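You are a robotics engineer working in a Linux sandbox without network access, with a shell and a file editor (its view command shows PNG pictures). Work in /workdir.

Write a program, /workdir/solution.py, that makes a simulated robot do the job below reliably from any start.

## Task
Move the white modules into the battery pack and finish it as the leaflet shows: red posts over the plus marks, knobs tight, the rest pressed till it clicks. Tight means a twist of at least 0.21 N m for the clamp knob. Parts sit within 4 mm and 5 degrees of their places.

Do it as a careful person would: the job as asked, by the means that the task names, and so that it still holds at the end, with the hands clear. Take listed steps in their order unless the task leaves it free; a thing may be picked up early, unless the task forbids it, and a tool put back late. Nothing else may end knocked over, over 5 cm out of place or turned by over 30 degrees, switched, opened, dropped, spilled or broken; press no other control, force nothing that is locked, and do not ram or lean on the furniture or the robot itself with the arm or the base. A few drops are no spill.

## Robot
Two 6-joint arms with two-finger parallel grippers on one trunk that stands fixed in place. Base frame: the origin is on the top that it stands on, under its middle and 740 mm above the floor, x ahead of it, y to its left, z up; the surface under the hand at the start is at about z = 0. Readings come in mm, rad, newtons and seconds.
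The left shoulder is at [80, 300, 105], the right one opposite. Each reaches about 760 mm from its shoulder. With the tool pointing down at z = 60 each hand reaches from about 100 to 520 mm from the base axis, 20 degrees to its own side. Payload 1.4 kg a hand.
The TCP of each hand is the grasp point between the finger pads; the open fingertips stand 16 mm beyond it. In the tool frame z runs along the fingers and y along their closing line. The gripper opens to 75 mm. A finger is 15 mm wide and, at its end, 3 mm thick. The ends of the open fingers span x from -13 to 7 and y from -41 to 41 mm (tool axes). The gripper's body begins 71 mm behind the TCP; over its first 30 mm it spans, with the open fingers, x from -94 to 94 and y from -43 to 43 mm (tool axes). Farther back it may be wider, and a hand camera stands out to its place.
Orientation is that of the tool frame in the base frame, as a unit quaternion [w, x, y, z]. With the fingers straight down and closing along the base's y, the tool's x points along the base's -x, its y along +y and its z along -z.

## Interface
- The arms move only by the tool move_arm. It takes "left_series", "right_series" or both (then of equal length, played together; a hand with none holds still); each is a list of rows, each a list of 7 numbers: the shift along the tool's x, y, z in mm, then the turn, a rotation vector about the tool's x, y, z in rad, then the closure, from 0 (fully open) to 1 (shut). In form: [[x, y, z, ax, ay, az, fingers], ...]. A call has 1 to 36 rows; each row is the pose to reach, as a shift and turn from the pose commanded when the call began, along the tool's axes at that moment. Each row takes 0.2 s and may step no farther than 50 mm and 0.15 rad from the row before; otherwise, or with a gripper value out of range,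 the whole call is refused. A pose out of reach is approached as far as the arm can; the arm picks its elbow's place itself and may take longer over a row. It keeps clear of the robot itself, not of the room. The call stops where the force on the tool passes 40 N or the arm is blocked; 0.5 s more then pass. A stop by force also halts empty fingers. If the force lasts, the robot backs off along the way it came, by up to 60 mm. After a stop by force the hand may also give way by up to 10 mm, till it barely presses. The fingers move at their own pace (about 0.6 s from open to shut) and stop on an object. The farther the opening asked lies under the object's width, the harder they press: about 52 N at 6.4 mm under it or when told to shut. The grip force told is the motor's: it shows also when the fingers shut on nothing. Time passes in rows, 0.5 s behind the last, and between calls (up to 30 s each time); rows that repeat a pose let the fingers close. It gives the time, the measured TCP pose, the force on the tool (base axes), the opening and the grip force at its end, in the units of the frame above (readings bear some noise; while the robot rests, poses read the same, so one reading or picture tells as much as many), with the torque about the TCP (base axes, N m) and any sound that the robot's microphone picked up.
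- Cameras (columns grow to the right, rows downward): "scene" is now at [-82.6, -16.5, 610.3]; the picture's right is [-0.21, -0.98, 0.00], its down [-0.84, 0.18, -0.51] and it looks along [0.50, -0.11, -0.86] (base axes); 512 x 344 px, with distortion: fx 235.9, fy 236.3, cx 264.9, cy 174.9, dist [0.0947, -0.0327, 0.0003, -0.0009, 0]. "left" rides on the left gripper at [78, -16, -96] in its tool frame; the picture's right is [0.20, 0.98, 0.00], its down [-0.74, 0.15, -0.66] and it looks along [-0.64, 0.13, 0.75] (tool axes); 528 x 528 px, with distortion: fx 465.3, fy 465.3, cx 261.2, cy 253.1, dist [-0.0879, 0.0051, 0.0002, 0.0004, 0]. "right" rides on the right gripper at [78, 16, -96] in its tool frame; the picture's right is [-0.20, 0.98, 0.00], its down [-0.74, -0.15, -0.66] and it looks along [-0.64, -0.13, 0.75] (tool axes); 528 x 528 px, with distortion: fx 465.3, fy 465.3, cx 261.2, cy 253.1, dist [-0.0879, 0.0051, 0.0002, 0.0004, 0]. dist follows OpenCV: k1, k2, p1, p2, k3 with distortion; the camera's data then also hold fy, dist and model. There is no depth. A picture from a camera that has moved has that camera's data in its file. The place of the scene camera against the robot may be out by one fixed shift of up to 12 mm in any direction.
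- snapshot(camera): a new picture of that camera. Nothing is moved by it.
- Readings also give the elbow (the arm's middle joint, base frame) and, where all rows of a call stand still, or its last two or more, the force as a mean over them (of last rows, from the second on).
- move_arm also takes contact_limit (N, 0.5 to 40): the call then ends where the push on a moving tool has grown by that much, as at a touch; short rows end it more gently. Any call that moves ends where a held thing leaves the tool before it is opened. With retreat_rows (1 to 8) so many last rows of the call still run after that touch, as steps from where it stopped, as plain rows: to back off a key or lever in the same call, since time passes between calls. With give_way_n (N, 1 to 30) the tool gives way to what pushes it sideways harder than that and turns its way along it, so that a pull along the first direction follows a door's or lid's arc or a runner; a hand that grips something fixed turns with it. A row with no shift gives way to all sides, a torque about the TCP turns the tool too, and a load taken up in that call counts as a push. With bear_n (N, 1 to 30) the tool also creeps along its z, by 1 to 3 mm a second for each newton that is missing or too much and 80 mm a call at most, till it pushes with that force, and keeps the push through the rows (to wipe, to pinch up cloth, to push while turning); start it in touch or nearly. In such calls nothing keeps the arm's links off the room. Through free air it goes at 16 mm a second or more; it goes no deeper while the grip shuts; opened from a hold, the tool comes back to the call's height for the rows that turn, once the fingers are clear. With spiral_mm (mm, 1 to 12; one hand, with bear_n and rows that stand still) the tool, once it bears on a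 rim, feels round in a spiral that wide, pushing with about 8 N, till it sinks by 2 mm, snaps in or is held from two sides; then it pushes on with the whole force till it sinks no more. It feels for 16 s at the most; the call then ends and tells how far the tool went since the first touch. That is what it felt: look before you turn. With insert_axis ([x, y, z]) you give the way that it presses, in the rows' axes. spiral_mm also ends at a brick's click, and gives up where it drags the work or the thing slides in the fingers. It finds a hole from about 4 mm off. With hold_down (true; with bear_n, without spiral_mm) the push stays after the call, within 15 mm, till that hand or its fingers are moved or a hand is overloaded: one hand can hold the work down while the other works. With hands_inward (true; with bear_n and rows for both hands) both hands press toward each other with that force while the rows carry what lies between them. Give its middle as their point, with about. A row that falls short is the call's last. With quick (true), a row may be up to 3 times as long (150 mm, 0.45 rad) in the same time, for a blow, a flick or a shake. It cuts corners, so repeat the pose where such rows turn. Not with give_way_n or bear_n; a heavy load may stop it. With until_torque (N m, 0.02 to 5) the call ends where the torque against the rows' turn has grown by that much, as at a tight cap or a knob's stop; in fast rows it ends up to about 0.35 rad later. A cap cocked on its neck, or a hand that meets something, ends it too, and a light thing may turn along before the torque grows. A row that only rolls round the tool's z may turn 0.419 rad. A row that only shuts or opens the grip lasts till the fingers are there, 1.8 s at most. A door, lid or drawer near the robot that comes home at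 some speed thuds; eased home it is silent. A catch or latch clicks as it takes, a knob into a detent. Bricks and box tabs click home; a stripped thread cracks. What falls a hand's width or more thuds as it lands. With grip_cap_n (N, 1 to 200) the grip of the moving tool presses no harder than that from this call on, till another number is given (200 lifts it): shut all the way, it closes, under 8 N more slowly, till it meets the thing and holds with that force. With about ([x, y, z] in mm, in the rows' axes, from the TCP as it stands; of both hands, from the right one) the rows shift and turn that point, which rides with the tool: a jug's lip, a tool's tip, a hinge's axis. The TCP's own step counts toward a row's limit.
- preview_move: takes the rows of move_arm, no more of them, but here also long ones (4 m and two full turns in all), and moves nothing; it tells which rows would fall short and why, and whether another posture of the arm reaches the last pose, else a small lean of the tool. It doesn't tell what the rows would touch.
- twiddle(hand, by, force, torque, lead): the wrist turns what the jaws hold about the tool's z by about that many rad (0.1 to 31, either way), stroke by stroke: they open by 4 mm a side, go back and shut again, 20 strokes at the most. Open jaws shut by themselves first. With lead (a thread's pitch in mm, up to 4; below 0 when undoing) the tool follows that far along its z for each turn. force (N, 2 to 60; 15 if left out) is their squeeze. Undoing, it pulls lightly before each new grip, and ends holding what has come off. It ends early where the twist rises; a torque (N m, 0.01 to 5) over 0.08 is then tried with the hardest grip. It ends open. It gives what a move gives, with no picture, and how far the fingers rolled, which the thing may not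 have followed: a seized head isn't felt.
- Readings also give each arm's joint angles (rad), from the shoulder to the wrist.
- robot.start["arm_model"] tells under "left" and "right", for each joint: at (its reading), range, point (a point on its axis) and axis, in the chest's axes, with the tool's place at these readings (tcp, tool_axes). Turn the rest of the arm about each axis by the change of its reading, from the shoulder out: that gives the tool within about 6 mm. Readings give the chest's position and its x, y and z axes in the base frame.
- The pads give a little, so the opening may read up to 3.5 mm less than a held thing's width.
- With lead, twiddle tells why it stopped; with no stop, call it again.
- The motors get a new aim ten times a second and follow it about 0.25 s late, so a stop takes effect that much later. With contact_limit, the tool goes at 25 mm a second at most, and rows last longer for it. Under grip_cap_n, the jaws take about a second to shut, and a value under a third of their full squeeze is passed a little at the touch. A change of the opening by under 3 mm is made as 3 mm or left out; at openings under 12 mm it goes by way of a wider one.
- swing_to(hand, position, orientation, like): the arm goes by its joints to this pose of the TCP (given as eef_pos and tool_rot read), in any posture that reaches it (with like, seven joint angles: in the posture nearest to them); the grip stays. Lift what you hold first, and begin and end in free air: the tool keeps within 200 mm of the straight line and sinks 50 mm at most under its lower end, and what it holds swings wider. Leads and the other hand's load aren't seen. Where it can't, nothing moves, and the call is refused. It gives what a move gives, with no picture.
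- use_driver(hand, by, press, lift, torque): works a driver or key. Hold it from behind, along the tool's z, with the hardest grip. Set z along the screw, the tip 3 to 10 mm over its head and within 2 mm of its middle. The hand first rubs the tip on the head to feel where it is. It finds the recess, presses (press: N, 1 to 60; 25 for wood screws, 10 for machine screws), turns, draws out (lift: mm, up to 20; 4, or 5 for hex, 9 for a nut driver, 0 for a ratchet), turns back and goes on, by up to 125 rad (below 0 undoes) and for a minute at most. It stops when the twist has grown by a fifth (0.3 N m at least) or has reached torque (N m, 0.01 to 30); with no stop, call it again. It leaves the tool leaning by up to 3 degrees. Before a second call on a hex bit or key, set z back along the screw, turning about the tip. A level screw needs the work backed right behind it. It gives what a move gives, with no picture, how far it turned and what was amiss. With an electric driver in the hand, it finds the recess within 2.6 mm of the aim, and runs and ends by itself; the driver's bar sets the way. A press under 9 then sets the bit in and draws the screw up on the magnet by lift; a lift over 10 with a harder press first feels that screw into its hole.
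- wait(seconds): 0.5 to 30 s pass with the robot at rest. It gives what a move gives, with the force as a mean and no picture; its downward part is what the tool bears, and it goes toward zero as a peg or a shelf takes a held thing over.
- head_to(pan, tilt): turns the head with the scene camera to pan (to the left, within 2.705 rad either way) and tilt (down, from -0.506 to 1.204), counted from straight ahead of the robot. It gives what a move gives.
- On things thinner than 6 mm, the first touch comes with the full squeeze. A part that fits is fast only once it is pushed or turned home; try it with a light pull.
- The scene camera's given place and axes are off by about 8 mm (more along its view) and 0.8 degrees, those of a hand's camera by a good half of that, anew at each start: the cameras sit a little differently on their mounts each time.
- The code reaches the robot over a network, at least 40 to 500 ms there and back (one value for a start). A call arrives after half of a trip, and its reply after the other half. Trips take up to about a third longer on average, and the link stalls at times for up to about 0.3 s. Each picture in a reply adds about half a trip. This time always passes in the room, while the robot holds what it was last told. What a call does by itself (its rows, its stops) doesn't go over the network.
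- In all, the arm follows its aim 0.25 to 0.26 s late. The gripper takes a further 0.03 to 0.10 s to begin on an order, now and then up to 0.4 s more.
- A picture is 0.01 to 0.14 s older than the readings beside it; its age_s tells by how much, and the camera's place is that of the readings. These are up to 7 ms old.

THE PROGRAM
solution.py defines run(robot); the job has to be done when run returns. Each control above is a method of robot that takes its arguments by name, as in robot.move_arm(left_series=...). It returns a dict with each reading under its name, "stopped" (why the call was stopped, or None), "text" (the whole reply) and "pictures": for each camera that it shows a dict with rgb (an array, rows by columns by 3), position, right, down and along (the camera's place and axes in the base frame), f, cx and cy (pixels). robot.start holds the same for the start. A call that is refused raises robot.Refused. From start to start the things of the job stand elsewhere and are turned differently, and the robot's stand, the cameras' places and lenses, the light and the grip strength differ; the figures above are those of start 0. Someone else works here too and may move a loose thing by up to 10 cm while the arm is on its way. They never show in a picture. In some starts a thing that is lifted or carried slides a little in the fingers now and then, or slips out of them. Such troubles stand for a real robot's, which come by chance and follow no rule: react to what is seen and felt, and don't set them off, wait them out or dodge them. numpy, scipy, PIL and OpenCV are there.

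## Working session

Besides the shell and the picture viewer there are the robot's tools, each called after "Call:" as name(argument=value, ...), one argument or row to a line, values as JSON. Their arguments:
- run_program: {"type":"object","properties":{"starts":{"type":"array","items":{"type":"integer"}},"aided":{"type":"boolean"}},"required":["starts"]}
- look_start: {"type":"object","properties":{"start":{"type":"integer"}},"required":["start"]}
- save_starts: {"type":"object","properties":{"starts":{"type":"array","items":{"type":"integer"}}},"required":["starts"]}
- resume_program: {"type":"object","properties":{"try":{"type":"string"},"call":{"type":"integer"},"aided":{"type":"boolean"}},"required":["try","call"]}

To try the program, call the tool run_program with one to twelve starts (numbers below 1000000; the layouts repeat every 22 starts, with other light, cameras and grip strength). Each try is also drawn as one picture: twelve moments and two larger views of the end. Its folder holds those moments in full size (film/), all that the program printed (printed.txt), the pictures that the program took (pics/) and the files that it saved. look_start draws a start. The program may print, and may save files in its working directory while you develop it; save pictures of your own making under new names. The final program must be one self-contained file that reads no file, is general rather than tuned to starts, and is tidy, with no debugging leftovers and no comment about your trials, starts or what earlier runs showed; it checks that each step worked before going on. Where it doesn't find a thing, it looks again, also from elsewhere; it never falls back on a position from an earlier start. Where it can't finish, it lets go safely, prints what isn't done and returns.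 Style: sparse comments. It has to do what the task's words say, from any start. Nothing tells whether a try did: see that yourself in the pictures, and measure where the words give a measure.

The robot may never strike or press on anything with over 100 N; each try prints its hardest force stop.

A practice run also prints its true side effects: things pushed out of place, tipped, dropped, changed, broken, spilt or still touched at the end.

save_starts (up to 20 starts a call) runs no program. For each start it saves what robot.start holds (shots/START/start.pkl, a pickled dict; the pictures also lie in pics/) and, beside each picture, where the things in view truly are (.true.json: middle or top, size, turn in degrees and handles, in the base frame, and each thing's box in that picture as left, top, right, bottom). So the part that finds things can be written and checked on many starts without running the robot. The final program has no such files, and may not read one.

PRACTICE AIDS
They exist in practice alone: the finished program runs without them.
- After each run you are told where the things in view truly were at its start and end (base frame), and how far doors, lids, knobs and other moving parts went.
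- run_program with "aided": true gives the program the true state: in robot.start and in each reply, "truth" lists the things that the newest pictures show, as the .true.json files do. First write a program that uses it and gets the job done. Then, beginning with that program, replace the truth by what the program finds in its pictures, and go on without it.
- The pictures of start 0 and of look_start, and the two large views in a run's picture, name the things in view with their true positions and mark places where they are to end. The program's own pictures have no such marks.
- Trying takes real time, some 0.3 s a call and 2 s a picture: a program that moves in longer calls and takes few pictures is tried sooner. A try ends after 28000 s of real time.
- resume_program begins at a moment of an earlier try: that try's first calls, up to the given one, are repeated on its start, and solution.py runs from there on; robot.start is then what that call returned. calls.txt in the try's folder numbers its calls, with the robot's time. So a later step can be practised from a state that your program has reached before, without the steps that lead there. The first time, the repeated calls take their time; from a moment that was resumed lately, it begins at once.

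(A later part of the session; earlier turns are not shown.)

```bash
cd /workdir; cat src/j_job.py src/k_work.py
```

```text
# Picking a part up and setting it down.

SLIDES = (spread((0.3, 0.1, 0.3), (0.2, 0.6, 0.2)), spread((4, 0.5, 4), (1, 6, 1)), spread((8, 1, 8), (2, 20, 2)))
SEATED = spread((0.4, 0.4, 0.3), (0.3, 0.3, 0.3))
TRIES = ((0, 0), (0, 0), (0, 0), (2, 0), (-2, 0), (0, 0), (0, 2), (0, -2), (4, 0), (-4, 0))
FINGERTIPS = np.array([(0, -20, 10), (0, 20, 10)])


def key_points(kind):
    """Points on a part's foot that have to meet their places."""
    reach = {FRAME: (STUD, 0), LINK: (BAY / 2, 0), MODULE: (25, 58), SPACER: (0, 47), MONITOR: (20, 0), PLUG: (15, 0)}.get(kind, (0, 0))
    return np.array([(s * reach[0], s * reach[1], 0) for s in BOTH])


def heading(T):
    return yaw_of(T @ pose(R=ry(math.pi)))


def top_of(thing):
    return apply(thing.T, thing.shape.hull)[:, 2].max()


class Handler(Cell):
    def __init__(self, robot):
        super().__init__(robot)
        self.attempt = None

    @property
    def held(self):
        return next((thing for thing in self.world.things if thing.hand), None)

    def backed_off(self, hand, T, rise):
        """A pose that much higher, backed along the tool as far as the arm's reach allows."""
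        back = -T[:3, 2] / max(-T[2, 2], 0.7)
        return self.planner.easiest(hand, [shifted(T, rise * (s * back + (1 - s) * Z)) for s in (1, 0.5, 0, 1.5)])

    def lift(self, hand, rise):
        arm = self.arms[hand]
        if self.planner.margin(hand, shifted(arm.tool, (0, 0, rise))) > 0.02:
            arm.move(shifted(arm.tool, (0, 0, rise)), 10, touching=True)
        else:
            arm.follow(rows_through(hand, [arm.posture.q, self.planner.raised(hand, arm.posture.q, arm.reading[2, 3] + rise + 6)]),
                       touching=True)

    def sees(self, hand, thing, view):
        """Whether a thing shows about where it is thought to be; it may have tipped or not have gone all the way in."""
        self.eyes.look(hand, view)
        doubt = spread((4, 4, 2), (6, 6, 4) if thing.kind in (MONITOR, PLUG) or thing.dropped and thing.loose else (1.5, 1.5, 4))
        was = thing.T #dbg
        seen = thing in self.world.things and \
            self.world.best_fit(hand, view, thing, (0 * doubt, doubt), -thing.T[:3, :3] @ thing.shape.middle)
        if seen and thing.kind is FRAME:
            self.eyes.find_ends(hand, view, thing)
        if not seen or self.world.last_merit < 0.4 or angle_between(was, thing.T) > 3 * DEG or np.linalg.norm((was - thing.T)[:3, 3]) > 2.5: dbg('sees', seen, seen and '%.2f' % self.world.last_merit, mmdeg(difference(thing.T, was))) #dbg
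        return seen

    def see_target(self, hand, thing, sd, surely=True):
        self.world.loosen(thing.at, sd)
        view = self.eyes.take(hand)
        if self.sees(hand, thing, view):
            self.mind_way_up(hand, view, thing)
        elif surely or thing not in self.world.things or self.eyes.shown(hand, view, thing)[0] > 0.4:
            self.eyes.lose(thing)
            raise Trouble(f"the {thing} is not where it was")

    def mind_way_up(self, hand, view, thing):
        if self.eyes.is_upended(hand, view, thing):
            raise Slip(f"the {thing} is the other way up")

    def see_load(self, thing, others=()):
        """Fits the held thing, which may have slid, and the things that it is to meet; gives those of them that fit."""
        hand, helper = thing.hand, self.arms[thing.hand].other.hand
        if not self.arms[hand].holds(thing.width):
            raise Slip(f"the {thing} has slipped")
        view = self.eyes.take(hand)
        was = thing.T #dbg
        seen = self.world.best_fit(hand, view, thing, SLIDES, thing.T[:3, 3])
        if self.world.last_merit < 0.4 or np.linalg.norm(apply(thing.T, thing.shape.middle) - apply(was, thing.shape.middle)) > 2.5 or angle_between(was, thing.T) > 3 * DEG: dbg('load %.2f' % self.world.last_merit, mmdeg(difference(thing.T, was))) #dbg
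        fitted = self.eyes.track(hand, view, others)
        if seen:
            self.mind_way_up(hand, view, thing)
        if helper not in self.parked:
            was = inv(self.chassis.T) @ self.world.where(thing) #dbg
            view = self.eyes.take(helper)
            self.eyes.track(helper, view, others)
            seen |= self.world.best_fit(helper, view, thing, (SLIDES[0] * (not seen), *SLIDES[1:]), thing.T[:3, 3])
            if thing.kind is FRAME:
                self.eyes.find_ends(helper, view, thing)
            dbg('helper %.2f' % self.world.last_merit, mmdeg(difference(inv(self.chassis.T) @ self.world.where(thing), was))) #dbg
        thing.unseen = 0 if seen else thing.unseen + 1
        return fitted

    def bring_helper(self, thing):
        """Sets the other hand's camera where it sees the held thing from another side."""
        helper = self.arms[thing.hand].other.hand
        points = apply(self.world.where(thing), key_points(thing.kind))
        target = min(points, key=lambda point: np.linalg.norm(point - arm_foot(helper)))
        across = math.atan2(*self.world.tool(thing.hand)[1::-1, 1]) - math.atan2(*(target - arm_foot(helper))[1::-1])
        T = self.planner.view_pose(helper, target, 230, wrap(across, math.pi))
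        if T is not None:
            self.parked.discard(helper)
            with contextlib.suppress(NoWay):
                self.go(helper, self.arms[helper].joints_for(T))

    def take_hold(self, thing, hand, grasp):
        arm = self.take_up(hand)

        def tool_at(rise=0.0):
            return self.backed_off(hand, thing.T @ grasp.entry, rise)

        self.attempt = (hand, tool_at())
        gap = self.planner.opening(hand, tool_at(), grasp.span, self.planner.obstacles(without=thing))[0]
        dbg('pick', thing, hand, 'lean %.0f gap %.0f' % (math.acos(-tool_at()[2, 2]) / DEG, gap), thing.T[:3, 3], '' if grasp in thing.kind.grasps else 'MAKESHIFT %s %.0f' % (apply(grasp.T, (0, 0, 10)), angle_between(grasp.T, grasp.entry) / DEG)) #dbg
        depth = top_of(thing) - apply(tool_at(), (0, 0, 16))[2]
        arm.closure = 1 - gap / FULL_GAP
        self.travel(hand, tool_at(depth + 35))
        self.see_target(hand, thing, spread((2, 2, 0), (0, 0, 2)), surely=False)
        arm.move(tool_at(depth + 6))
        self.see_target(hand, thing, spread((0.5, 0.5, 0), (0, 0, 0.5)))
        arm.settle(tool_at(depth + 6), FINGERTIPS, 0.3 * (gap - grasp.span), 3)
        arm.move(tool_at(), 10)
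        self.eyes.track(hand, self.eyes.take(hand), [thing])
        if arm.miss(tool_at(), FINGERTIPS) > 7 or not arm.settle(tool_at(), FINGERTIPS, 1.3, 3) < 4:
            raise Trouble(f"the fingers do not get round the {thing}")
        off = mmdeg(difference(inv(tool_at()) @ arm.tool, np.eye(4))) #dbg
        arm.grip(0)
        dbg('at grasp', off, 'gap', arm.posture.gap, grasp.width) #dbg

    def draw_nearer(self, thing, hand, grasp, shift):
        arm = self.arms[hand]
        self.take_hold(thing, hand, grasp)
        before = arm.tool
        arm.move(shifted(before, shift), 8, touching=True)
        arm.grip(min(grasp.span + 14, FULL_GAP))
        thing.T = shifted(thing.T, (arm.tool - before)[:3, 3] * (1, 1, 0))
        arm.move(shifted(arm.tool, 55 * -arm.tool[:3, 2]), 10, touching=True)
        self.see_target(hand, thing, spread((12, 12, 0), (0, 0, 12)))

    def pick(self, thing, hand, grasp):
        arm, world, rise = self.arms[hand], self.world, self.planner.clear_rise(thing, thing.T)
        self.take_hold(thing, hand, grasp)
        if not arm.holds(grasp.width):
            world.loosen(thing.at, spread((4, 4, 0), (0, 0, 6)))
            raise Trouble(f"the {thing} was missed")
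        world.attach(thing, hand, grasp)
        if grasp not in thing.kind.grasps:
            world.loosen(thing.at, spread((2, 0.5, 2), (3, 4, 3)), thing.T[:3, 3])
            thing.setbacks, rise = 1, rise + 15
        self.lift(hand, rise)
        self.see_load(thing)

    def height_over(self, thing, stop):
        return apply(inv(stop.pose()) @ self.world.where(thing), key_points(thing.kind))[:, 2].max()

    def enter(self, thing, stop, has_entered):
        """Lowers the held thing onto a stop, looking and aiming anew till it has gone in."""
        hand, world = thing.hand, self.world
        arm = self.take_up(hand)
        beside = [stop.base] + [t for t in world.things if stop.seat and t.kind.mass and not t.loose] if stop.base else []

        def tool_at(rise):
            return stop.pose(rise) @ inv(thing.T)

        def hover():
            self.travel(hand, tool_at(self.planner.clear_rise(thing, stop.pose()) + 8))
            return self.see_load(thing, beside)

        def mind_hold():
            room = self.planner.opening(hand, tool_at(0), thing.width, self.planner.obstacles())[1]
            if room < -2 or self.planner.margin(hand, tool_at(0)) < 0.01:
                raise Trouble(f"the {thing} has shifted in the fingers")
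            if stop.base and thing.unseen > 2:
                raise Trouble(f"the {thing} does not hang as it should")

        def off(): #dbg
            return mmdeg(difference(inv(stop.pose()) @ world.where(thing), np.eye(4))) #dbg
        dbg('put', thing, stop.seat and stop.seat.local[:3, 3], 'lean %.0f' % (math.acos(-tool_at(0)[2, 2]) / DEG), stop.pose()[:3, 3]) #dbg
        self.attempt = (hand, tool_at(0))
        world.shake(beside, 0.7)
        if not hover() and beside:
            dbg('BASE NOT SEEN') #dbg
            self.regain(beside)
            hover()
        if thing.kind is FRAME:
            self.bring_helper(thing)
            self.see_load(thing, beside)
            arm.move(tool_at(self.height_over(thing, stop)), 10)
        arm.push_at = apply(thing.T, thing.shape.middle)
        for attempt, (ahead, aside) in enumerate(TRIES):
            mind_hold()
            aim = rz(heading(arm.tool)) @ (ahead, aside, 0) * (0.7 if thing.kind is FRAME else 1)
            arm.move(shifted(tool_at(stop.mouth + 5), aim), 10)
            if attempt == (0 if stop.cost or thing.kind is PLUG and stop.base or thing.unseen else 1):
                self.bring_helper(thing)
            self.see_load(thing, beside)
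            mind_hold()
            if stop.base:
                arm.settle(shifted(tool_at(stop.mouth + 3), aim), apply(thing.T, key_points(thing.kind)), 0.8)
            over = off() #dbg
            arm.sounds.clear()
            arm.move(shifted(tool_at(-1), aim), 6, push=3)
            dbg('over', over, 'down', off(), arm.sounds) #dbg
            if has_entered():
                return
        raise Trouble(f"the {thing} does not go in")

    def put(self, thing, stop):
        self.enter(thing, stop, lambda: not stop.base or self.height_over(thing, stop) < min(stop.mouth - 3, 8))
        self.let_go(thing, stop)
        if thing.unseen:
            self.eyes.lose(thing)

    def let_go(self, thing, stop):
        hand, world = thing.hand, self.world
        arm = self.take_up(hand)
        gap = self.planner.opening(hand, arm.tool, thing.width, self.planner.obstacles())[0]
        if stop.seat:
            world.detach(thing, stop.pose(), SEATED, world.place(stop.base))
            thing.loose = False
        elif stop.base:
            world.detach(thing, stop.pose(), 2 * SEATED, world.place(stop.base))
        else:
            off = difference(world.where(thing), stop.pose()) * (1, 1, 0, 0, 0, 1)
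            world.detach(thing, nudged(stop.pose(), off), spread((2, 2, 0.3), (0.5, 0.5, 2)), world.place(thing))
        arm.relax()
        arm.grip(gap)
        if arm.posture.gap < gap - 4:
            dbg('OPENING BLOCKED', gap, arm.posture.gap) #dbg
            arm.grip(max(arm.posture.gap - 3, thing.width + 3))
        arm.move(self.backed_off(hand, arm.tool, top_of(thing) - apply(arm.tool, (0, 0, 16))[2] + 25), 10)

    def recover(self):
        """After a mishap: finds out what the hands still hold, and lifts them clear."""
        for hand, arm in self.arms.items():
            thing = arm.posture.held
            if hand in self.parked:
                continue
            if thing and not arm.holds(thing.width):
                self.world.detach(thing, self.world.where(thing), SEATED, None)
                self.eyes.lose(thing)
            with contextlib.suppress(Trouble):
                if arm.push:
                    arm.relax()
                if arm.closure == 1 and not arm.posture.held:
                    arm.grip(arm.posture.gap + 12)
                load = arm.posture.held
                lowest = apply(self.world.where(load), load.shape.hull)[:, 2].min() if load else arm.tool[2, 3] - 16
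                if lowest < 115:
                    self.lift(hand, 125 - lowest)


# The job: the leaflet's steps, in their order.

NOTCH, KNOB_GAP, KNOB_TOOL = 7.2 * DEG, 48.0, 112.0
THREAD_TOP, PITCH, TIGHT = 82.3, 1.0, 0.4
CLICKING = (LINK, RED_CAP, BLACK_CAP, MONITOR, PLUG)


class Seat:
    """A part's place in the chassis; mouth is the height over it at which the part meets the rim of what takes it."""

    def __init__(self, kind, x, y, z, mouth, yaw=0.0):
        self.kind, self.local, self.mouth = kind, flat(x, y, yaw, z), mouth
        self.thing, self.meant, self.fast, self.turns = None, None, False, 0.0


def leaflet_steps():
    return [[Seat(MODULE, (k - 1.5) * BAY, 0, FLOOR, 18, k * math.pi) for k in range(4)],
            [Seat(SPACER, k * BAY, 0, FLOOR, 57) for k in range(-2, 3)],
            [Seat(FRAME, 0, 0, 68, 16)],
            [Seat(KNOB, s * STUD, 0, THREAD_TOP, 2) for s in BOTH],
            [Seat(LINK, k * BAY, POST if k else -POST, 70.5, 11.5) for k in range(-1, 2)],
            [Seat(RED_CAP, 1.5 * BAY, -POST, 70.3, 11.7)],
            [Seat(BLACK_CAP, -1.5 * BAY, -POST, 70.3, 11.7)],
            [Seat(MONITOR, -75, -94, 12, 9.2)],
            [Seat(PLUG, 75, -94, 12, 9.2)]]


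class Job(Handler):
    def __init__(self, robot):
        super().__init__(robot)
        self.steps = leaflet_steps()

    def seat_pose(self, seat):
        T = self.chassis.T @ seat.local
        if seat.kind in (LINK, RED_CAP, BLACK_CAP):
            posts = np.array([apply(inv(T) @ module.T, (0, s * POST, 59.5)) for module in self.world.all(MODULE) for s in BOTH])
            posts = posts[np.linalg.norm(posts, axis=1) < 45]
            slope = (posts[-1, 1] - posts[0, 1]) / (posts[-1, 0] - posts[0, 0]) if len(posts) > 1 else 0.0
            T = T @ flat(*posts.mean(0)[:2], slope)
        return T

    def route(self, thing, seats):
        kind = thing.kind
        goals = [Stop(functools.partial(self.seat_pose, seat), turn, seat.mouth, self.chassis, seat)
                 for seat in seats for turn in turns_of(kind)]
        sockets = [Stop(lambda s=stand: s.T @ pose((44 if kind is PLUG else -44, 0, 6.7)), turn, 9.3, stand)
                   for stand in self.world.all(STAND) for turn in (0, math.pi) if kind in (MONITOR, PLUG)]
        return self.planner.route(thing, goals, sockets)

    def clicked(self, arm, most):
        """Presses harder step by step; gives whether a click was heard."""
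        with contextlib.suppress(Trouble):
            for force in range(8, most + 1, 4):
                if arm.heard("snap", "click"):
                    break
                arm.follow([arm.joints_for(shifted(arm.tool, (0, 0, -2)))], push=force)
                dbg('press', force, arm.tool[:3, 3], arm.sounds) #dbg
        return arm.heard("snap", "click")

    def pushed_in(self, thing, stop):
        """Presses a part that has found its way in; the plug sticks so early that only pressing tells."""
        seat, arm, inside = stop.seat, self.arms[thing.hand], min(stop.mouth - 3, 8)
        if self.height_over(thing, stop) > (stop.mouth - 0.5 if seat.kind is PLUG else inside):
            return False
        if seat.kind in CLICKING:
            seat.fast = self.clicked(arm, 28)
        else:
            self.clicked(arm, 8)
            inside = 3.5 if seat.kind is FRAME else inside
            seat.fast = self.height_over(thing, stop) < inside
            dbg('depth %.1f' % self.height_over(thing, stop)) #dbg
        if not seat.fast:
            arm.follow([arm.posture.q], push=3)
        return seat.fast or seat.kind in CLICKING and self.height_over(thing, stop) < inside

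    def fit_in(self, thing, stop):
        seat, hand = stop.seat, thing.hand
        self.enter(thing, stop, functools.partial(self.start_thread if seat.kind is KNOB else self.pushed_in, thing, stop))
        seat.thing, seat.meant = thing, inv(self.chassis.T) @ stop.pose()
        self.let_go(thing, stop)
        self.check(seat, hand)

    def sits(self, seat):
        """Whether a part is in its place or, if it has yet to click, at least stuck in it."""
        off, slack = difference(inv(self.chassis.T) @ seat.thing.T, seat.meant), seat.kind in CLICKING and not seat.fast
        if np.linalg.norm(off[:3]) > 1.8 or np.linalg.norm(off[3:5]) > 2 * DEG: dbg('sits', mmdeg(off)) #dbg
        return np.linalg.norm(off[:3]) < 3.5 + 5 * slack and np.linalg.norm(off[3:5]) < (4 + 18 * slack) * DEG

    def check(self, seat, hand):
        """Looks whether a part sits in its place; a small one that shows in no picture is judged by how it went in."""
        thing, seen = seat.thing, False
        for aside in (0, 0.6, -0.6):
            if aside:
                dbg('NOT SEEN SEATED') #dbg
                self.world.loosen(thing.at, spread(1.5, 2))
                hand = self.bring_camera(thing.T[:3, 3], 240, aside)
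            if hand and self.sees(hand, thing, self.eyes.take(hand)):
                seen = True
                if self.sits(seat):
                    return
        if seen or not seat.fast or seat.kind in LARGE:
            if not seen:
                self.eyes.lose(thing)
            self.unseat(seat)

    @staticmethod
    def unseat(seat):
        seat.thing.loose = True
        seat.thing, seat.fast, seat.turns = None, False, 0.0
        raise Trouble(f"the {seat.kind.name} does not sit in its place")

    def press_home(self, seat):
        """Presses a part from above with the shut fingers till it clicks."""
        thing, heard, proud = seat.thing, False, []
        obstacles = self.planner.obstacles(without=thing)
        for x in {LINK: (0, -22, 22), MONITOR: (0, -18, 18)}.get(seat.kind, (0, 0)):
            top = (x, 0, thing.shape.high[2])
            tools = [pose(apply(thing.T, top), down(yaw, lean)) @ pose((0, 0, -16))
                     for lean in (0, 0.2, -0.2, 0.45, -0.45, 0.7, -0.7) for yaw in np.arange(12) * math.pi / 6]
            options = [(min(self.planner.margin(hand, shifted(T, (0, 0, 20))), 0.3) + T[2, 2] ** 2 - 0.1 * (hand in self.parked), hand, T)
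                       for hand in HANDS for T in tools if self.planner.margin(hand, T) > 0.08 and self.planner.room(hand, T, 0, obstacles) > 3]
            if heard or not options:
                continue
            _, hand, T = max(options, key=lambda option: option[0])
            arm = self.take_up(hand)
            arm.closure, arm.push_at = 1.0, np.array([-5 * np.sign(round(T[2, 0], 1)), 0, 16])
            self.travel(hand, shifted(T, (0, 0, 25)))
            self.sees(hand, thing, self.eyes.take(hand))
            T = shifted(T, apply(thing.T, top) - apply(T, arm.push_at))
            arm.settle(shifted(T, (0, 0, 8)), arm.push_at[None], 1.2)
            arm.sounds.clear()
            arm.move(T, 6, push=3)
            heard = self.clicked(arm, 32)
            arm.follow([arm.posture.q], push=3)
            proud.append(apply(arm.tool, arm.push_at)[2] - apply(self.chassis.T @ seat.meant, top)[2])
            dbg('proud', proud) #dbg
            arm.relax()
            arm.move(shifted(arm.tool, (0, 0, 25)), 10, touching=True)
        if not heard and max(proud, default=9) > 2:
            self.unseat(seat)
        seat.fast = True
        self.world.define(thing, self.chassis.T @ seat.meant, SEATED, self.world.place(self.chassis))
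        self.check(seat, next(hand for hand in HANDS if hand not in self.parked))

    def free_turns(self, hand, tool_at, way):
        """The angles to which the tool can go round a knob, as far as the arm's limits and the room allow."""
        obstacles = [(shape, at) for shape, at in self.planner.obstacles(hand) if shape in (LEAFLET.shape, TRUNK, *BERTHS)]
        turns = way * NOTCH * np.arange(41)
        for count, turn in enumerate(turns[1:], 1):
            if self.planner.margin(hand, tool_at(turn)) < 0.06 or self.planner.room(hand, tool_at(turn), KNOB_GAP, obstacles) < 8:
                break
        return turns[:count]

    def knob_hold(self, seat):
        """The hand for a knob, and its tool's pose by roll and rise: upright, or leaning as little as the reach demands."""
        def hold(hand, lean, roll, rise=0.0):
            pads = apply(self.chassis.T, (*seat.local[:2, 3], KNOB_TOOL - 8 + rise))
            bearing = math.atan2(*(pads - arm_foot(hand))[1::-1])
            return pose(pads, rz(bearing) @ ry(-lean) @ down(roll)) @ pose((0, 0, -8))

        for lean in np.arange(0, 0.26, 0.01):
            ease = {hand: min(self.planner.margin(hand, hold(hand, lean, 0.0)), 0.25) for hand in HANDS}
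            if max(ease.values()) > 0.068:
                hand = max(HANDS, key=lambda hand: (ease[hand] > 0.068, ease[hand] - 0.006 * (hand in self.parked)))
                dbg('knob hold', hand, lean, ease) #dbg
                return hand, functools.partial(hold, hand, lean)
        raise Missing("the knob is out of reach")

    def start_thread(self, thing, stop):
        """Turns a knob onto its stud and tries it with a light pull."""
        def tool_at(turn):
            return stop.pose() @ flat(0, 0, turn) @ inv(thing.T)

        arm, T = self.take_up(thing.hand), tool_at(0.0)
        arm.follow([arm.joints_for(tool_at(turn)) for turn in self.free_turns(arm.hand, tool_at, -1)], push=3, until_torque=0.35)
        turn, low = wrap(heading(arm.tool) - heading(T) + 2.5) - 2.5, arm.tool
        arm.follow([arm.joints_for(shifted(low, (0, 0, 5)))], push=-3)
        caught = arm.tool[2, 3] - low[2, 3] < 3.5 and arm.holds(thing.width)
        dbg('thread', turn / DEG, 'rise', arm.tool[2, 3] - low[2, 3]) #dbg
        if caught:
            stop.turn, stop.seat.turns = stop.turn + turn, -turn / (2 * math.pi)
        else:
            arm.follow([arm.joints_for(shifted(low, (0, 0, 12)))], touching=True)
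            arm.follow(rows_through(arm.hand, [arm.posture.q, arm.joints_for(shifted(T, (0, 0, low[2, 3] - T[2, 3] + 12)))]))
        return caught

    def wind(self, seat, until=99.0):
        """Screws a knob down, stroke by stroke, till it is tight or has made that many turns."""
        knob, world, width = seat.thing, self.world, KNOB.grasps[0].width
        hand, hold = self.knob_hold(seat)
        arm = self.take_up(hand)
        start, end = (self.free_turns(hand, hold, way)[-1] for way in (1, -1))
        stroke = start - end
        if stroke < 4 * NOTCH:
            raise Missing("there is no room to turn the knob")

        def rows(turns):
            return [arm.joints_for(hold(start - turn)) for turn in turns]

        def turned():
            return wrap(heading(hold(start)) - heading(arm.tool) - 2.5) + 2.5

        arm.closure = 1 - KNOB_GAP / FULL_GAP
        self.travel(hand, hold(start - NOTCH, 25))
        self.eyes.look(hand)
        arm.move(hold(start), 10)
        for _ in range(40):
            arm.settle(hold(start), FINGERTIPS, 1.8, 3)
            arm.grip(0)
            if not arm.holds(width):
                raise Trouble("the knob was missed")
            end, twist = min(stroke, 2 * math.pi * (until - seat.turns)), 0.0
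            if arm.follow(rows(np.arange(NOTCH, end + NOTCH / 2, NOTCH)), touching=True, until_torque=TIGHT - 0.02):
                for q in rows(np.arange(turned() + 0.06, stroke, 0.06)[:8]):
                    if twist < TIGHT and arm.holds(width):
                        arm.follow([q], touching=True)
                        twist = (STIFFNESS[5] * (q - arm.posture.q)[5] + arm.torque[2]) / 2
                        dbg('twist %.2f %.2f' % (twist, arm.torque[2])) #dbg
            seat.turns += turned() / (2 * math.pi)
            seat.fast = twist >= TIGHT and arm.holds(width)
            dbg('stroke %.0f turns %.2f' % (turned() / DEG, seat.turns), mmdeg(difference(arm.tool, hold(start - turned()))), '%.2f' % arm.torque[2], arm.posture.gap) #dbg
            arm.grip(KNOB_GAP)
            if seat.fast or seat.turns > until - 0.05:
                break
            arm.follow(rows(np.append(np.arange(turned() - NOTCH, 0, -NOTCH), 0)))
        else:
            raise Trouble("the knob does not get tight")
        T = self.chassis.T @ flat(*seat.local[:2, 3], 0, max(THREAD_TOP - PITCH * seat.turns, 75.5))
        world.define(knob, pose(T[:3, 3], rz(heading(arm.tool) + math.pi / 2 - 18 * DEG)), spread((0.4, 0.4, 1), (0.3, 0.3, 10)), world.place(self.chassis))
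        world.loosen(world.all(FRAME)[0].at, spread((0.5, 0.5, 0.5), (0.3, 0.3, 0)))
        arm.move(shifted(arm.tool, (0, 0, 30)), 10)
        fitted = self.eyes.look(hand)
        dbg('wound', knob in fitted, mmdeg(difference(inv(self.chassis.T) @ knob.T, np.eye(4)))) #dbg

    def clamp(self, seats):
        """Runs one knob down close to the frame before the other is tightened, so that the frame stays level."""
        near = THREAD_TOP - 76.8
        seats = sorted((seat for seat in seats if not seat.fast), key=lambda seat: self.nearer_hand(seat.thing.T[:3, 3]) in self.parked)
        if len(seats) == 2 and max(seat.turns for seat in seats) * PITCH < near - 0.1:
            self.wind(seats[0], near / PITCH)
        else:
            self.wind(min(seats, key=lambda seat: seat.turns))

    def advance(self, seats):
        """Does the next thing that a step needs."""
        free, thing = [seat for seat in seats if not seat.thing], self.held
        unfinished = [seat for seat in seats if seat.thing and not seat.fast]
        if thing:
            route = self.route(thing, free)
            if route is None:
                self.set_down(thing)
                raise Missing(f"no way was found for the {thing}")
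            (self.fit_in if route[3].seat else self.put)(thing, route[3])
        elif unfinished and seats[0].kind is not KNOB:
            self.press_home(unfinished[0])
        elif not free:
            self.clamp(seats)
        else:
            self.fetch(free)

    def fetch(self, seats):
        kind = seats[0].kind
        self.search([kind] + [FULL_RACK] * (kind is SPACER), patient=not any(thing.loose for thing in self.world.all(kind)))
        loose = [thing for thing in self.world.all(kind) if thing.loose]
        routes = [(route, thing) for thing in loose for route in [self.route(thing, seats)] if route]
        if routes:
            (_, hand, grasp, _), thing = min(routes, key=lambda option: (not option[1].dropped, option[0][0]))
            dbg('costs', [round(r[0], 1) for r, t in routes]) #dbg
            return self.pick(thing, hand, grasp)
        for thing in loose:
            drag = self.planner.drag(thing)
            if drag:
                return self.draw_nearer(thing, *drag)
        for thing in loose:
            self.world.shake([thing], 5)
            if thing not in self.look_at(thing.T[:3, 3], 260):
                self.eyes.lose(thing)
        raise Missing(f"no {kind.name} was found within reach")

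    def set_down(self, thing):
        route = self.planner.search(thing, self.planner.table_stops(thing), [])
        if route:
            self.put(thing, route[3])

    def persist(self, action, done, patience):
        """Repeats an action till all is done, recovering from mishaps while the patience lasts."""
        for _ in range(6 * patience):
            if done() or patience <= 0:
                break
            checkpoint(self) #dbg
            self.attempt = None
            try:
                action()
            except (Trouble, self.robot.Refused, ValueError, LookupError) as trouble:
                print("Mishap:", trouble)
                if not isinstance(trouble, Trouble): dbg(traceback.format_exc()) #dbg
                dbg('TROUBLE', trouble) #dbg
                if CFG.get('halt'): raise #dbg
                patience -= {Missing: 3, Slip: 0.5}.get(type(trouble), 1)
                if self.attempt and not isinstance(trouble, Slip):
                    self.planner.failures.append(self.attempt)
                if self.held:
                    self.held.setbacks += 1
                self.recover()
        return done()

    def work(self):
        going = self.persist(self.survey, lambda: self.surveyed, 6)
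        for seats in self.steps:
            going = going and self.persist(lambda: self.advance(seats), lambda: all(seat.fast for seat in seats), 10 + 2 * len(seats))

    def finish(self):
        for action in (self.recover, lambda: self.held and self.set_down(self.held), *(functools.partial(self.park, hand) for hand in HANDS)):
            with contextlib.suppress(Trouble, self.robot.Refused):
                action()
        left = [seat.kind.name for seats in self.steps for seat in seats if not seat.fast]
        print("Not done: " + ", ".join(left) if left else "The pack is finished.")
```

```bash
cd /workdir; cat src/i_cell.py src/g_arm.py src/z_final.py mkfinal.py mk.sh
```

```text
# Both arms and the cameras together: getting about, and finding what is on the table.

PARKED = np.array([1.35, -0.05, 1.0, 1.3, 0.0, 0.0])


class Cell:
    def __init__(self, robot):
        self.robot, self.world = robot, World()
        self.arms = {hand: Arm(robot, self.world, hand) for hand in HANDS}
        self.arms["left"].other, self.arms["right"].other = self.arms["right"], self.arms["left"]
        self.eyes = Eyes(robot, self.world)
        self.planner = Planner(self.world, self.eyes.ground)
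        self.parked, self.started, self.surveyed = set(), False, False

    @property
    def chassis(self):
        return self.world.all(CHASSIS)[0]

    def go(self, hand, q):
        self.arms[hand].follow(self.planner.path(hand, q))

    def park(self, hand):
        if hand not in self.parked:
            self.go(hand, PARKED * (SIDE[hand], 1, 1, 1, 1, 1))
            self.parked.add(hand)

    def take_up(self, hand):
        """Makes a hand the working one, with the other out of its way."""
        self.park(self.arms[hand].other.hand)
        self.parked.discard(hand)
        return self.arms[hand]

    def travel(self, hand, T):
        self.go(hand, self.take_up(hand).joints_for(T))

    def nearer_hand(self, point):
        return "left" if point[1] > 0 else "right"

    def bring_camera(self, point, distance=330.0, aside=0.0, hands=HANDS):
        """Sets a hand's camera where it sees a point; gives that hand, or None where there is no such view."""
        for hand in sorted(hands, key=lambda hand: hand != self.nearer_hand(point)):
            if np.linalg.norm(point - arm_foot(hand)) < 900:
                self.take_up(hand)
                T = self.planner.view_pose(hand, point, distance, aside)
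                with contextlib.suppress(NoWay):
                    if T is not None:
                        self.travel(hand, T)
                        return hand
        return None

    def look_at(self, point, distance=330.0, aside=0.0, hands=HANDS):
        hand = self.bring_camera(point, distance, aside, hands)
        return self.eyes.look(hand) if hand else []

    def scan(self, pans=(0.0, 0.6, -0.6), tilt=1.0):
        for hand in HANDS:
            self.park(hand)
        fitted = []
        for pan in pans:
            self.robot.head_to(pan=pan, tilt=tilt)
            fitted += self.eyes.look("scene")
        return fitted

    def lift_clear(self):
        """Raises both hands from where they start, straight up."""
        for hand, arm in self.arms.items():
            if hand not in self.parked:
                arm.follow(rows_through(hand, [arm.posture.q, self.planner.raised(hand, arm.posture.q, 240)]))

    def calibrate(self, hand):
        middle = apply(self.chassis.T, (0, -24, 10))
        toward = unit((arm_foot(hand) - middle) * (1, 1, 0)) * max(np.linalg.norm(arm_foot(hand) - middle) - 520, 0)
        for distance, aside in ((400, 0), (300, 0.9), (300, -0.9)):
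            self.look_at(middle + toward, distance, aside, [hand])

    def search(self, kinds, patient=True, looks=30):
        """Follows up leads and looks over the table that nothing accounts for, till none of these kinds is missing."""
        eyes, ground = self.eyes, self.eyes.ground
        fresh = np.min([np.linalg.norm(ground.points - arm_foot(hand), axis=-1) for hand in HANDS], axis=0) < 740
        for leaflet in self.world.all(LEAFLET):
            x, y, _ = np.moveaxis(apply(inv(leaflet.T), ground.points), -1, 0)
            fresh &= (np.abs(x) > 235 + 0.4 * y) | (y < -15)
        lost = [eyes.last_seen.pop(kind) for kind in kinds if kind in eyes.last_seen]
        for count in range(looks if patient else 9 * len(lost)):
            wanted = set(kinds) & set(eyes.missing())
            if not wanted:
                break
            if count == 12:
                eyes.lost |= wanted
                self.scan()
            eyes.leads = [(kind, T, score) for kind, T, score in eyes.leads if eyes.lacks(kind) and eyes.is_vacant(kind, T)]
            leads = [3 * score * ground.near(apply(T, kind.shape.middle), 25) for kind, T, score in eyes.leads if kind in wanted]
            worth = np.max([0.6 * ground.unexplained(self.planner.obstacles()) + 0.01 * ground.outline] + leads, axis=0)
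            worth = worth + sum(1.5 * ground.near(point, 130) * ground.outline for point in lost)
            place = ground.points[np.unravel_index((worth * fresh).argmax(), worth.shape)]
            fresh = fresh * (1 - 0.75 * ground.near(place, 80))
            self.look_at(place, 330, (0, 0.8, -0.8)[count % 3])
            dbg('search', [k.name for k in wanted], place) #dbg

    def regain(self, things):
        """Looks for things that may have been moved together, ever farther from where they were."""
        hands = [hand for hand, arm in self.world.arms.items() if not arm.held]
        for shift in (3, 12, 45):
            self.world.shake(things, shift)
            pan = math.atan2(things[0].T[1, 3], things[0].T[0, 3] + 80)
            if things[0] in self.scan([pan]) + self.look_at(things[0].T[:3, 3], hands=hands):
                return
        raise Missing(f"the {things[0]} is not where it was")

    def survey(self):
        for hand in HANDS if not self.started else ():
            self.world.fit(hand, self.eyes.view_of(hand, self.robot.start["pictures"][hand]), None, least=0.45)
        self.started = True
        self.lift_clear()
        self.scan()
        if not self.world.all(CHASSIS):
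            self.scan((0.3, -0.3), 0.85)
            self.search([CHASSIS])
        if not self.world.all(CHASSIS):
            raise Missing("the chassis was not found")
        for hand in HANDS:
            self.calibrate(hand)
        for hand in HANDS:
            self.park(hand)
        self.eyes.drop_guesses()
        self.scan()
        dbg('leaflet', [t.T[:3, 3] for t in self.world.all(LEAFLET)]) #dbg
        self.search(KINDS, looks=12)
        self.surveyed = True


# Driving an arm: its joints are soft and stick, so each is led by what it is expected to trail.

STIFFNESS = np.array([80.0, 80.0, 80.0, 10.0, 10.0, 10.0])
LEAD = np.array([0.0, 0.0, 0.0, 0.6, 0.6, 0.5])
AIM_NOISE = spread(0.55, 0.115)
FULL_GAP = 75.0


class Trouble(Exception):
    pass


class NoWay(Trouble):
    pass


class Slip(Trouble):
    pass


class Missing(Trouble):
    pass


class Lag:
    """Learns how far each joint rests short of its command, by its load and the way it moved last."""

    def __init__(self):
        self.x = np.zeros((6, 6))
        self.x[:, 2] = np.array([0.45, 0.9, 1.1, 1.35, 1.05, 0.75]) * DEG
        self.x[1:3, 3] = 0.02 * DEG
        sd = np.column_stack([np.full(6, 0.25), 3 / STIFFNESS, [0.15, 0.35, 0.35, 0.35, 0.3, 0.25], 3 / STIFFNESS,
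                              np.full(6, 0.1), np.full(6, 0.08)]) * DEG
        self.local = sd[:, 4:]
        self.P = np.array([np.diag(row ** 2) for row in sd])
        self.at = np.zeros(6)

    @staticmethod
    def terms(weight, way):
        return np.column_stack([np.ones(6), weight, way, way * np.abs(weight), np.ones(6), way])

    def expected(self, weight, way):
        return np.sum(self.x * self.terms(weight, way), axis=1)

    def learn(self, q, weight, way, lag, noise):
        keep, self.at = math.exp(-np.abs(q - self.at).max() / 0.6 - 0.02), q
        fade = np.array([1, 1, 1, 1, keep, keep])
        self.x *= fade
        self.P *= np.outer(fade, fade)
        self.P[:, [4, 5], [4, 5]] += self.local ** 2 * (1 - keep ** 2)
        for j in np.flatnonzero(way):
            h = self.terms(weight, way)[j]
            gain, miss = self.P[j] @ h, lag[j] - h @ self.x[j]
            variance = h @ gain + noise[j]
            variance *= max(1.0, abs(miss) / (2 * math.sqrt(variance)))
            self.x[j] += gain * miss / variance
            self.P[j] -= np.outer(gain, gain) / variance


def eased(count):
    t = np.arange(1, count + 1) / count
    return t * t * (3 - 2 * t)


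def ways_along(path):
    """The way in which each joint is to be led in each row of a path, and how far it goes after its last turn."""
    way, extreme, turn, ways = np.zeros(6), path[0], path[0], []
    for q in list(path[2:]) + [path[-1]]:
        moved = q - extreme
        turning = (np.abs(moved) > 0.06 * DEG) & (np.sign(moved) != way)
        way, turn = np.where(turning, np.sign(moved), way), np.where(turning, extreme, turn)
        extreme = np.where(moved * way > 0, q, extreme)
        ways.append(way)
    return np.array(ways), np.where(turn == path[0], np.inf, np.abs(extreme - turn))


class Arm:
    def __init__(self, robot, world, hand):
        self.robot, self.world, self.hand = robot, world, hand
        self.posture, self.lag = world.arms[hand], Lag()
        self.closure, self.push, self.push_at = 0.0, 0.0, np.zeros(3)
        self.sounds, self.other, self.adrift = [], None, False
        self.read(robot.start)
        self.command = self.reading

    def read(self, reply):
        self.reading = pose(reply[self.hand + "_eef_pos"], from_quat(reply[self.hand + "_tool_rot"]))
        self.posture.q = ik(self.hand, self.reading)[0]
        self.posture.gap = float(reply[self.hand + "_finger_gap"])
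        self.torque = np.array(reply[self.hand + "_torque"], float)

    def call(self, name, **arguments):
        reply = getattr(self.robot, name)(**arguments)
        self.read(reply)
        self.other.read(reply)
        if reply.get("heard"):
            self.sounds.append(str(reply["heard"]))
        for arm in (self, self.other) if reply.get("stopped") else ():
            arm.command, arm.adrift = arm.reading, True
        return reply

    def heard(self, *words):
        return any(word in sound for sound in self.sounds for word in words)

    @property
    def tool(self):
        return self.world.tool(self.hand)

    def anchor(self):
        """Makes the commanded pose a known one; a stop of either arm leaves it unknown."""
        self.push, self.posture.push = 0.0, np.zeros(6)
        T = fk(self.hand, self.led(self.posture.q, np.zeros(6), 0.0)[0])
        self.adrift = True
        with contextlib.suppress(self.robot.Refused):
            if not self.call("swing_to", hand=self.hand, position=T[:3, 3].tolist(), orientation=to_quat(T[:3, :3]),
                             like=joints_as_read(self.hand, self.posture.q))["stopped"]:
                self.command, self.adrift = T, False

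    def led(self, q, way, push):
        """The command under which the joints rest at q, pushing down with that force."""
        frames = chain(self.hand, q)
        own, weight = own_weight(frames), self.posture.weight(frames)
        exerted = torque_of(frames, apply(frames[-1], self.push_at), np.array([0, 0, -push]))
        return q + self.lag.expected(weight, way) + (exerted + own - weight) / STIFFNESS, weight, exerted

    def send(self, commands, **limits):
        """Gives True where one of the limits has ended the move."""
        poses = [self.command]
        for target in commands:
            T = fk(self.hand, within_limits(target, 0.005))
            parts = int(max(np.linalg.norm(T[:3, 3] - poses[-1][:3, 3]) / 46, angle_between(T, poses[-1]) / 0.135)) + 1
            poses += [blend(poses[-1], T, k / parts) for k in range(1, parts + 1)]
        for first in range(1, len(poses), 36):
            steps = [inv(self.command) @ T for T in poses[first:first + 36]]
            rows = [[*D[:3, 3].tolist(), *rotvec(D[:3, :3]).tolist(), self.closure] for D in steps]
            reply = self.call("move_arm", **{self.hand + "_series": rows}, **limits)
            short = any("out of reach" in key for key in reply)
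            if reply["stopped"] or short:
                self.command = self.reading
                self.anchor()
            else:
                self.command = poses[first:first + 36][-1]
            if reply["stopped"] and limits:
                return True
            if reply["stopped"]:
                raise (Slip if "left the tool" in reply["stopped"] else Trouble)(reply["stopped"].split(";")[0])
            if any("leant on" in key for key in reply):
                raise Trouble(f"the {self.hand} arm touches something")
            if short and first + 36 < len(poses):
                raise Trouble(f"the {self.hand} arm falls short")
        return False

    def follow(self, path, push=0.0, touching=False, **limits):
        """Takes the joints through a path of readings, while the downward push goes over to that force."""
        if self.adrift and not self.push:
            self.anchor()
        count = max(len(path), math.ceil(abs(push - self.push) / 4))
        path = np.array([self.posture.q] + list(path) + [path[-1]] * (count - len(path) + 2))
        pushes = self.push + (push - self.push) * np.minimum(np.arange(1, len(path)) / count, 1)
        ways, run = ways_along(path)
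        commands = [self.led(q, way, force)[0] + LEAD * step
                    for q, way, force, step in zip(path[1:], ways, pushes, np.diff(path, axis=0))]
        resting, weight, exerted = self.led(path[-1], np.zeros(6), push)
        touching = touching or push or self.push
        self.push, self.posture.push = push, exerted
        if self.send(commands + ([] if push else [resting]), **limits):
            return True
        self.posture.way = np.where(ways[-1] != 0, ways[-1], self.posture.way)
        if not touching:
            if np.linalg.norm(fk(self.hand, path[-1])[:3, 3] - self.reading[:3, 3]) > 22:
                self.relax()
                raise Trouble(f"the {self.hand} arm is held up")
            LAGS.append((self.hand, self.posture.held and (self.posture.held.kind.name, apply(self.posture.held.T, self.posture.held.shape.middle)), path[-1], self.posture.q, ways[-1], run, self.led(path[-1], ways[-1], 0)[0], len(path))) #dbg
            inverse = np.linalg.pinv(jacobian(chain(self.hand, path[-1])))
            lag = self.lag.expected(weight, ways[-1]) + path[-1] - self.posture.q
            self.lag.learn(path[-1], weight, ways[-1] * (run > 0.5 * DEG), lag, inverse ** 2 @ AIM_NOISE ** 2 + (0.05 * DEG) ** 2)
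        return False

    def joints_for(self, T):
        return self.world.joints_for(self.hand, T, self.posture.way)

    def line(self, A, B, step=20.0):
        count = math.ceil(1.5 * max(np.linalg.norm(B[:3, 3] - A[:3, 3]) / step, angle_between(A, B) / 0.08))
        return [self.joints_for(blend(A, B, s)) for s in eased(max(count, 3))]

    def move(self, T, step=20.0, **how):
        return self.follow(self.line(self.tool, T, step), **how)

    def miss(self, T, points):
        """How far points that ride with the tool are from their places at pose T; height counts for less."""
        return float(np.linalg.norm((apply(self.tool, points) - apply(T, points)) * (1, 1, 0.5), axis=1).max())

    def settle(self, T, points, within, tries=5):
        for attempt in range(tries):
            if self.miss(T, points) < within * (1 + 0.15 * attempt):
                break
            self.move(T, 10)
        return self.miss(T, points)

    def relax(self):
        self.follow([self.posture.q], touching=True)

    def holds(self, width):
        return self.closure == 1 and -5 < self.posture.gap - width < 4.5

    def grip(self, gap):
        self.closure = float(np.clip(1 - gap / FULL_GAP, 0, 1))
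        self.call("move_arm", **{self.hand + "_series": [[0.0] * 6 + [self.closure]]})


def run(robot):
    job = Job(robot)
    try:
        job.work()
    except Exception as error:
        print("Stopped:", error)
    job.finish()
import glob,re,py_compile
text=''.join(open(f).read() for f in sorted(glob.glob('/workdir/src/[a-w]_*.py'))+['/workdir/src/z_final.py'])
lines=[l for l in text.split('\n') if not l.rstrip().endswith('#dbg')]
out='\n'.join(lines)
open('/workdir/final.py','w').write(out)
py_compile.compile('/workdir/final.py',doraise=True)
print(len(lines),'lines; leftovers:',[l for l in lines if re.search(r'dbg|CFG|LAGS|SPENT|last_merit|open\(|pickle',l)])
#!/bin/sh
cat /workdir/src/[a-w]_*.py /workdir/src/x_log.py /workdir/src/x_run.py > /workdir/solution.py && python -m py_compile /workdir/solution.py
```

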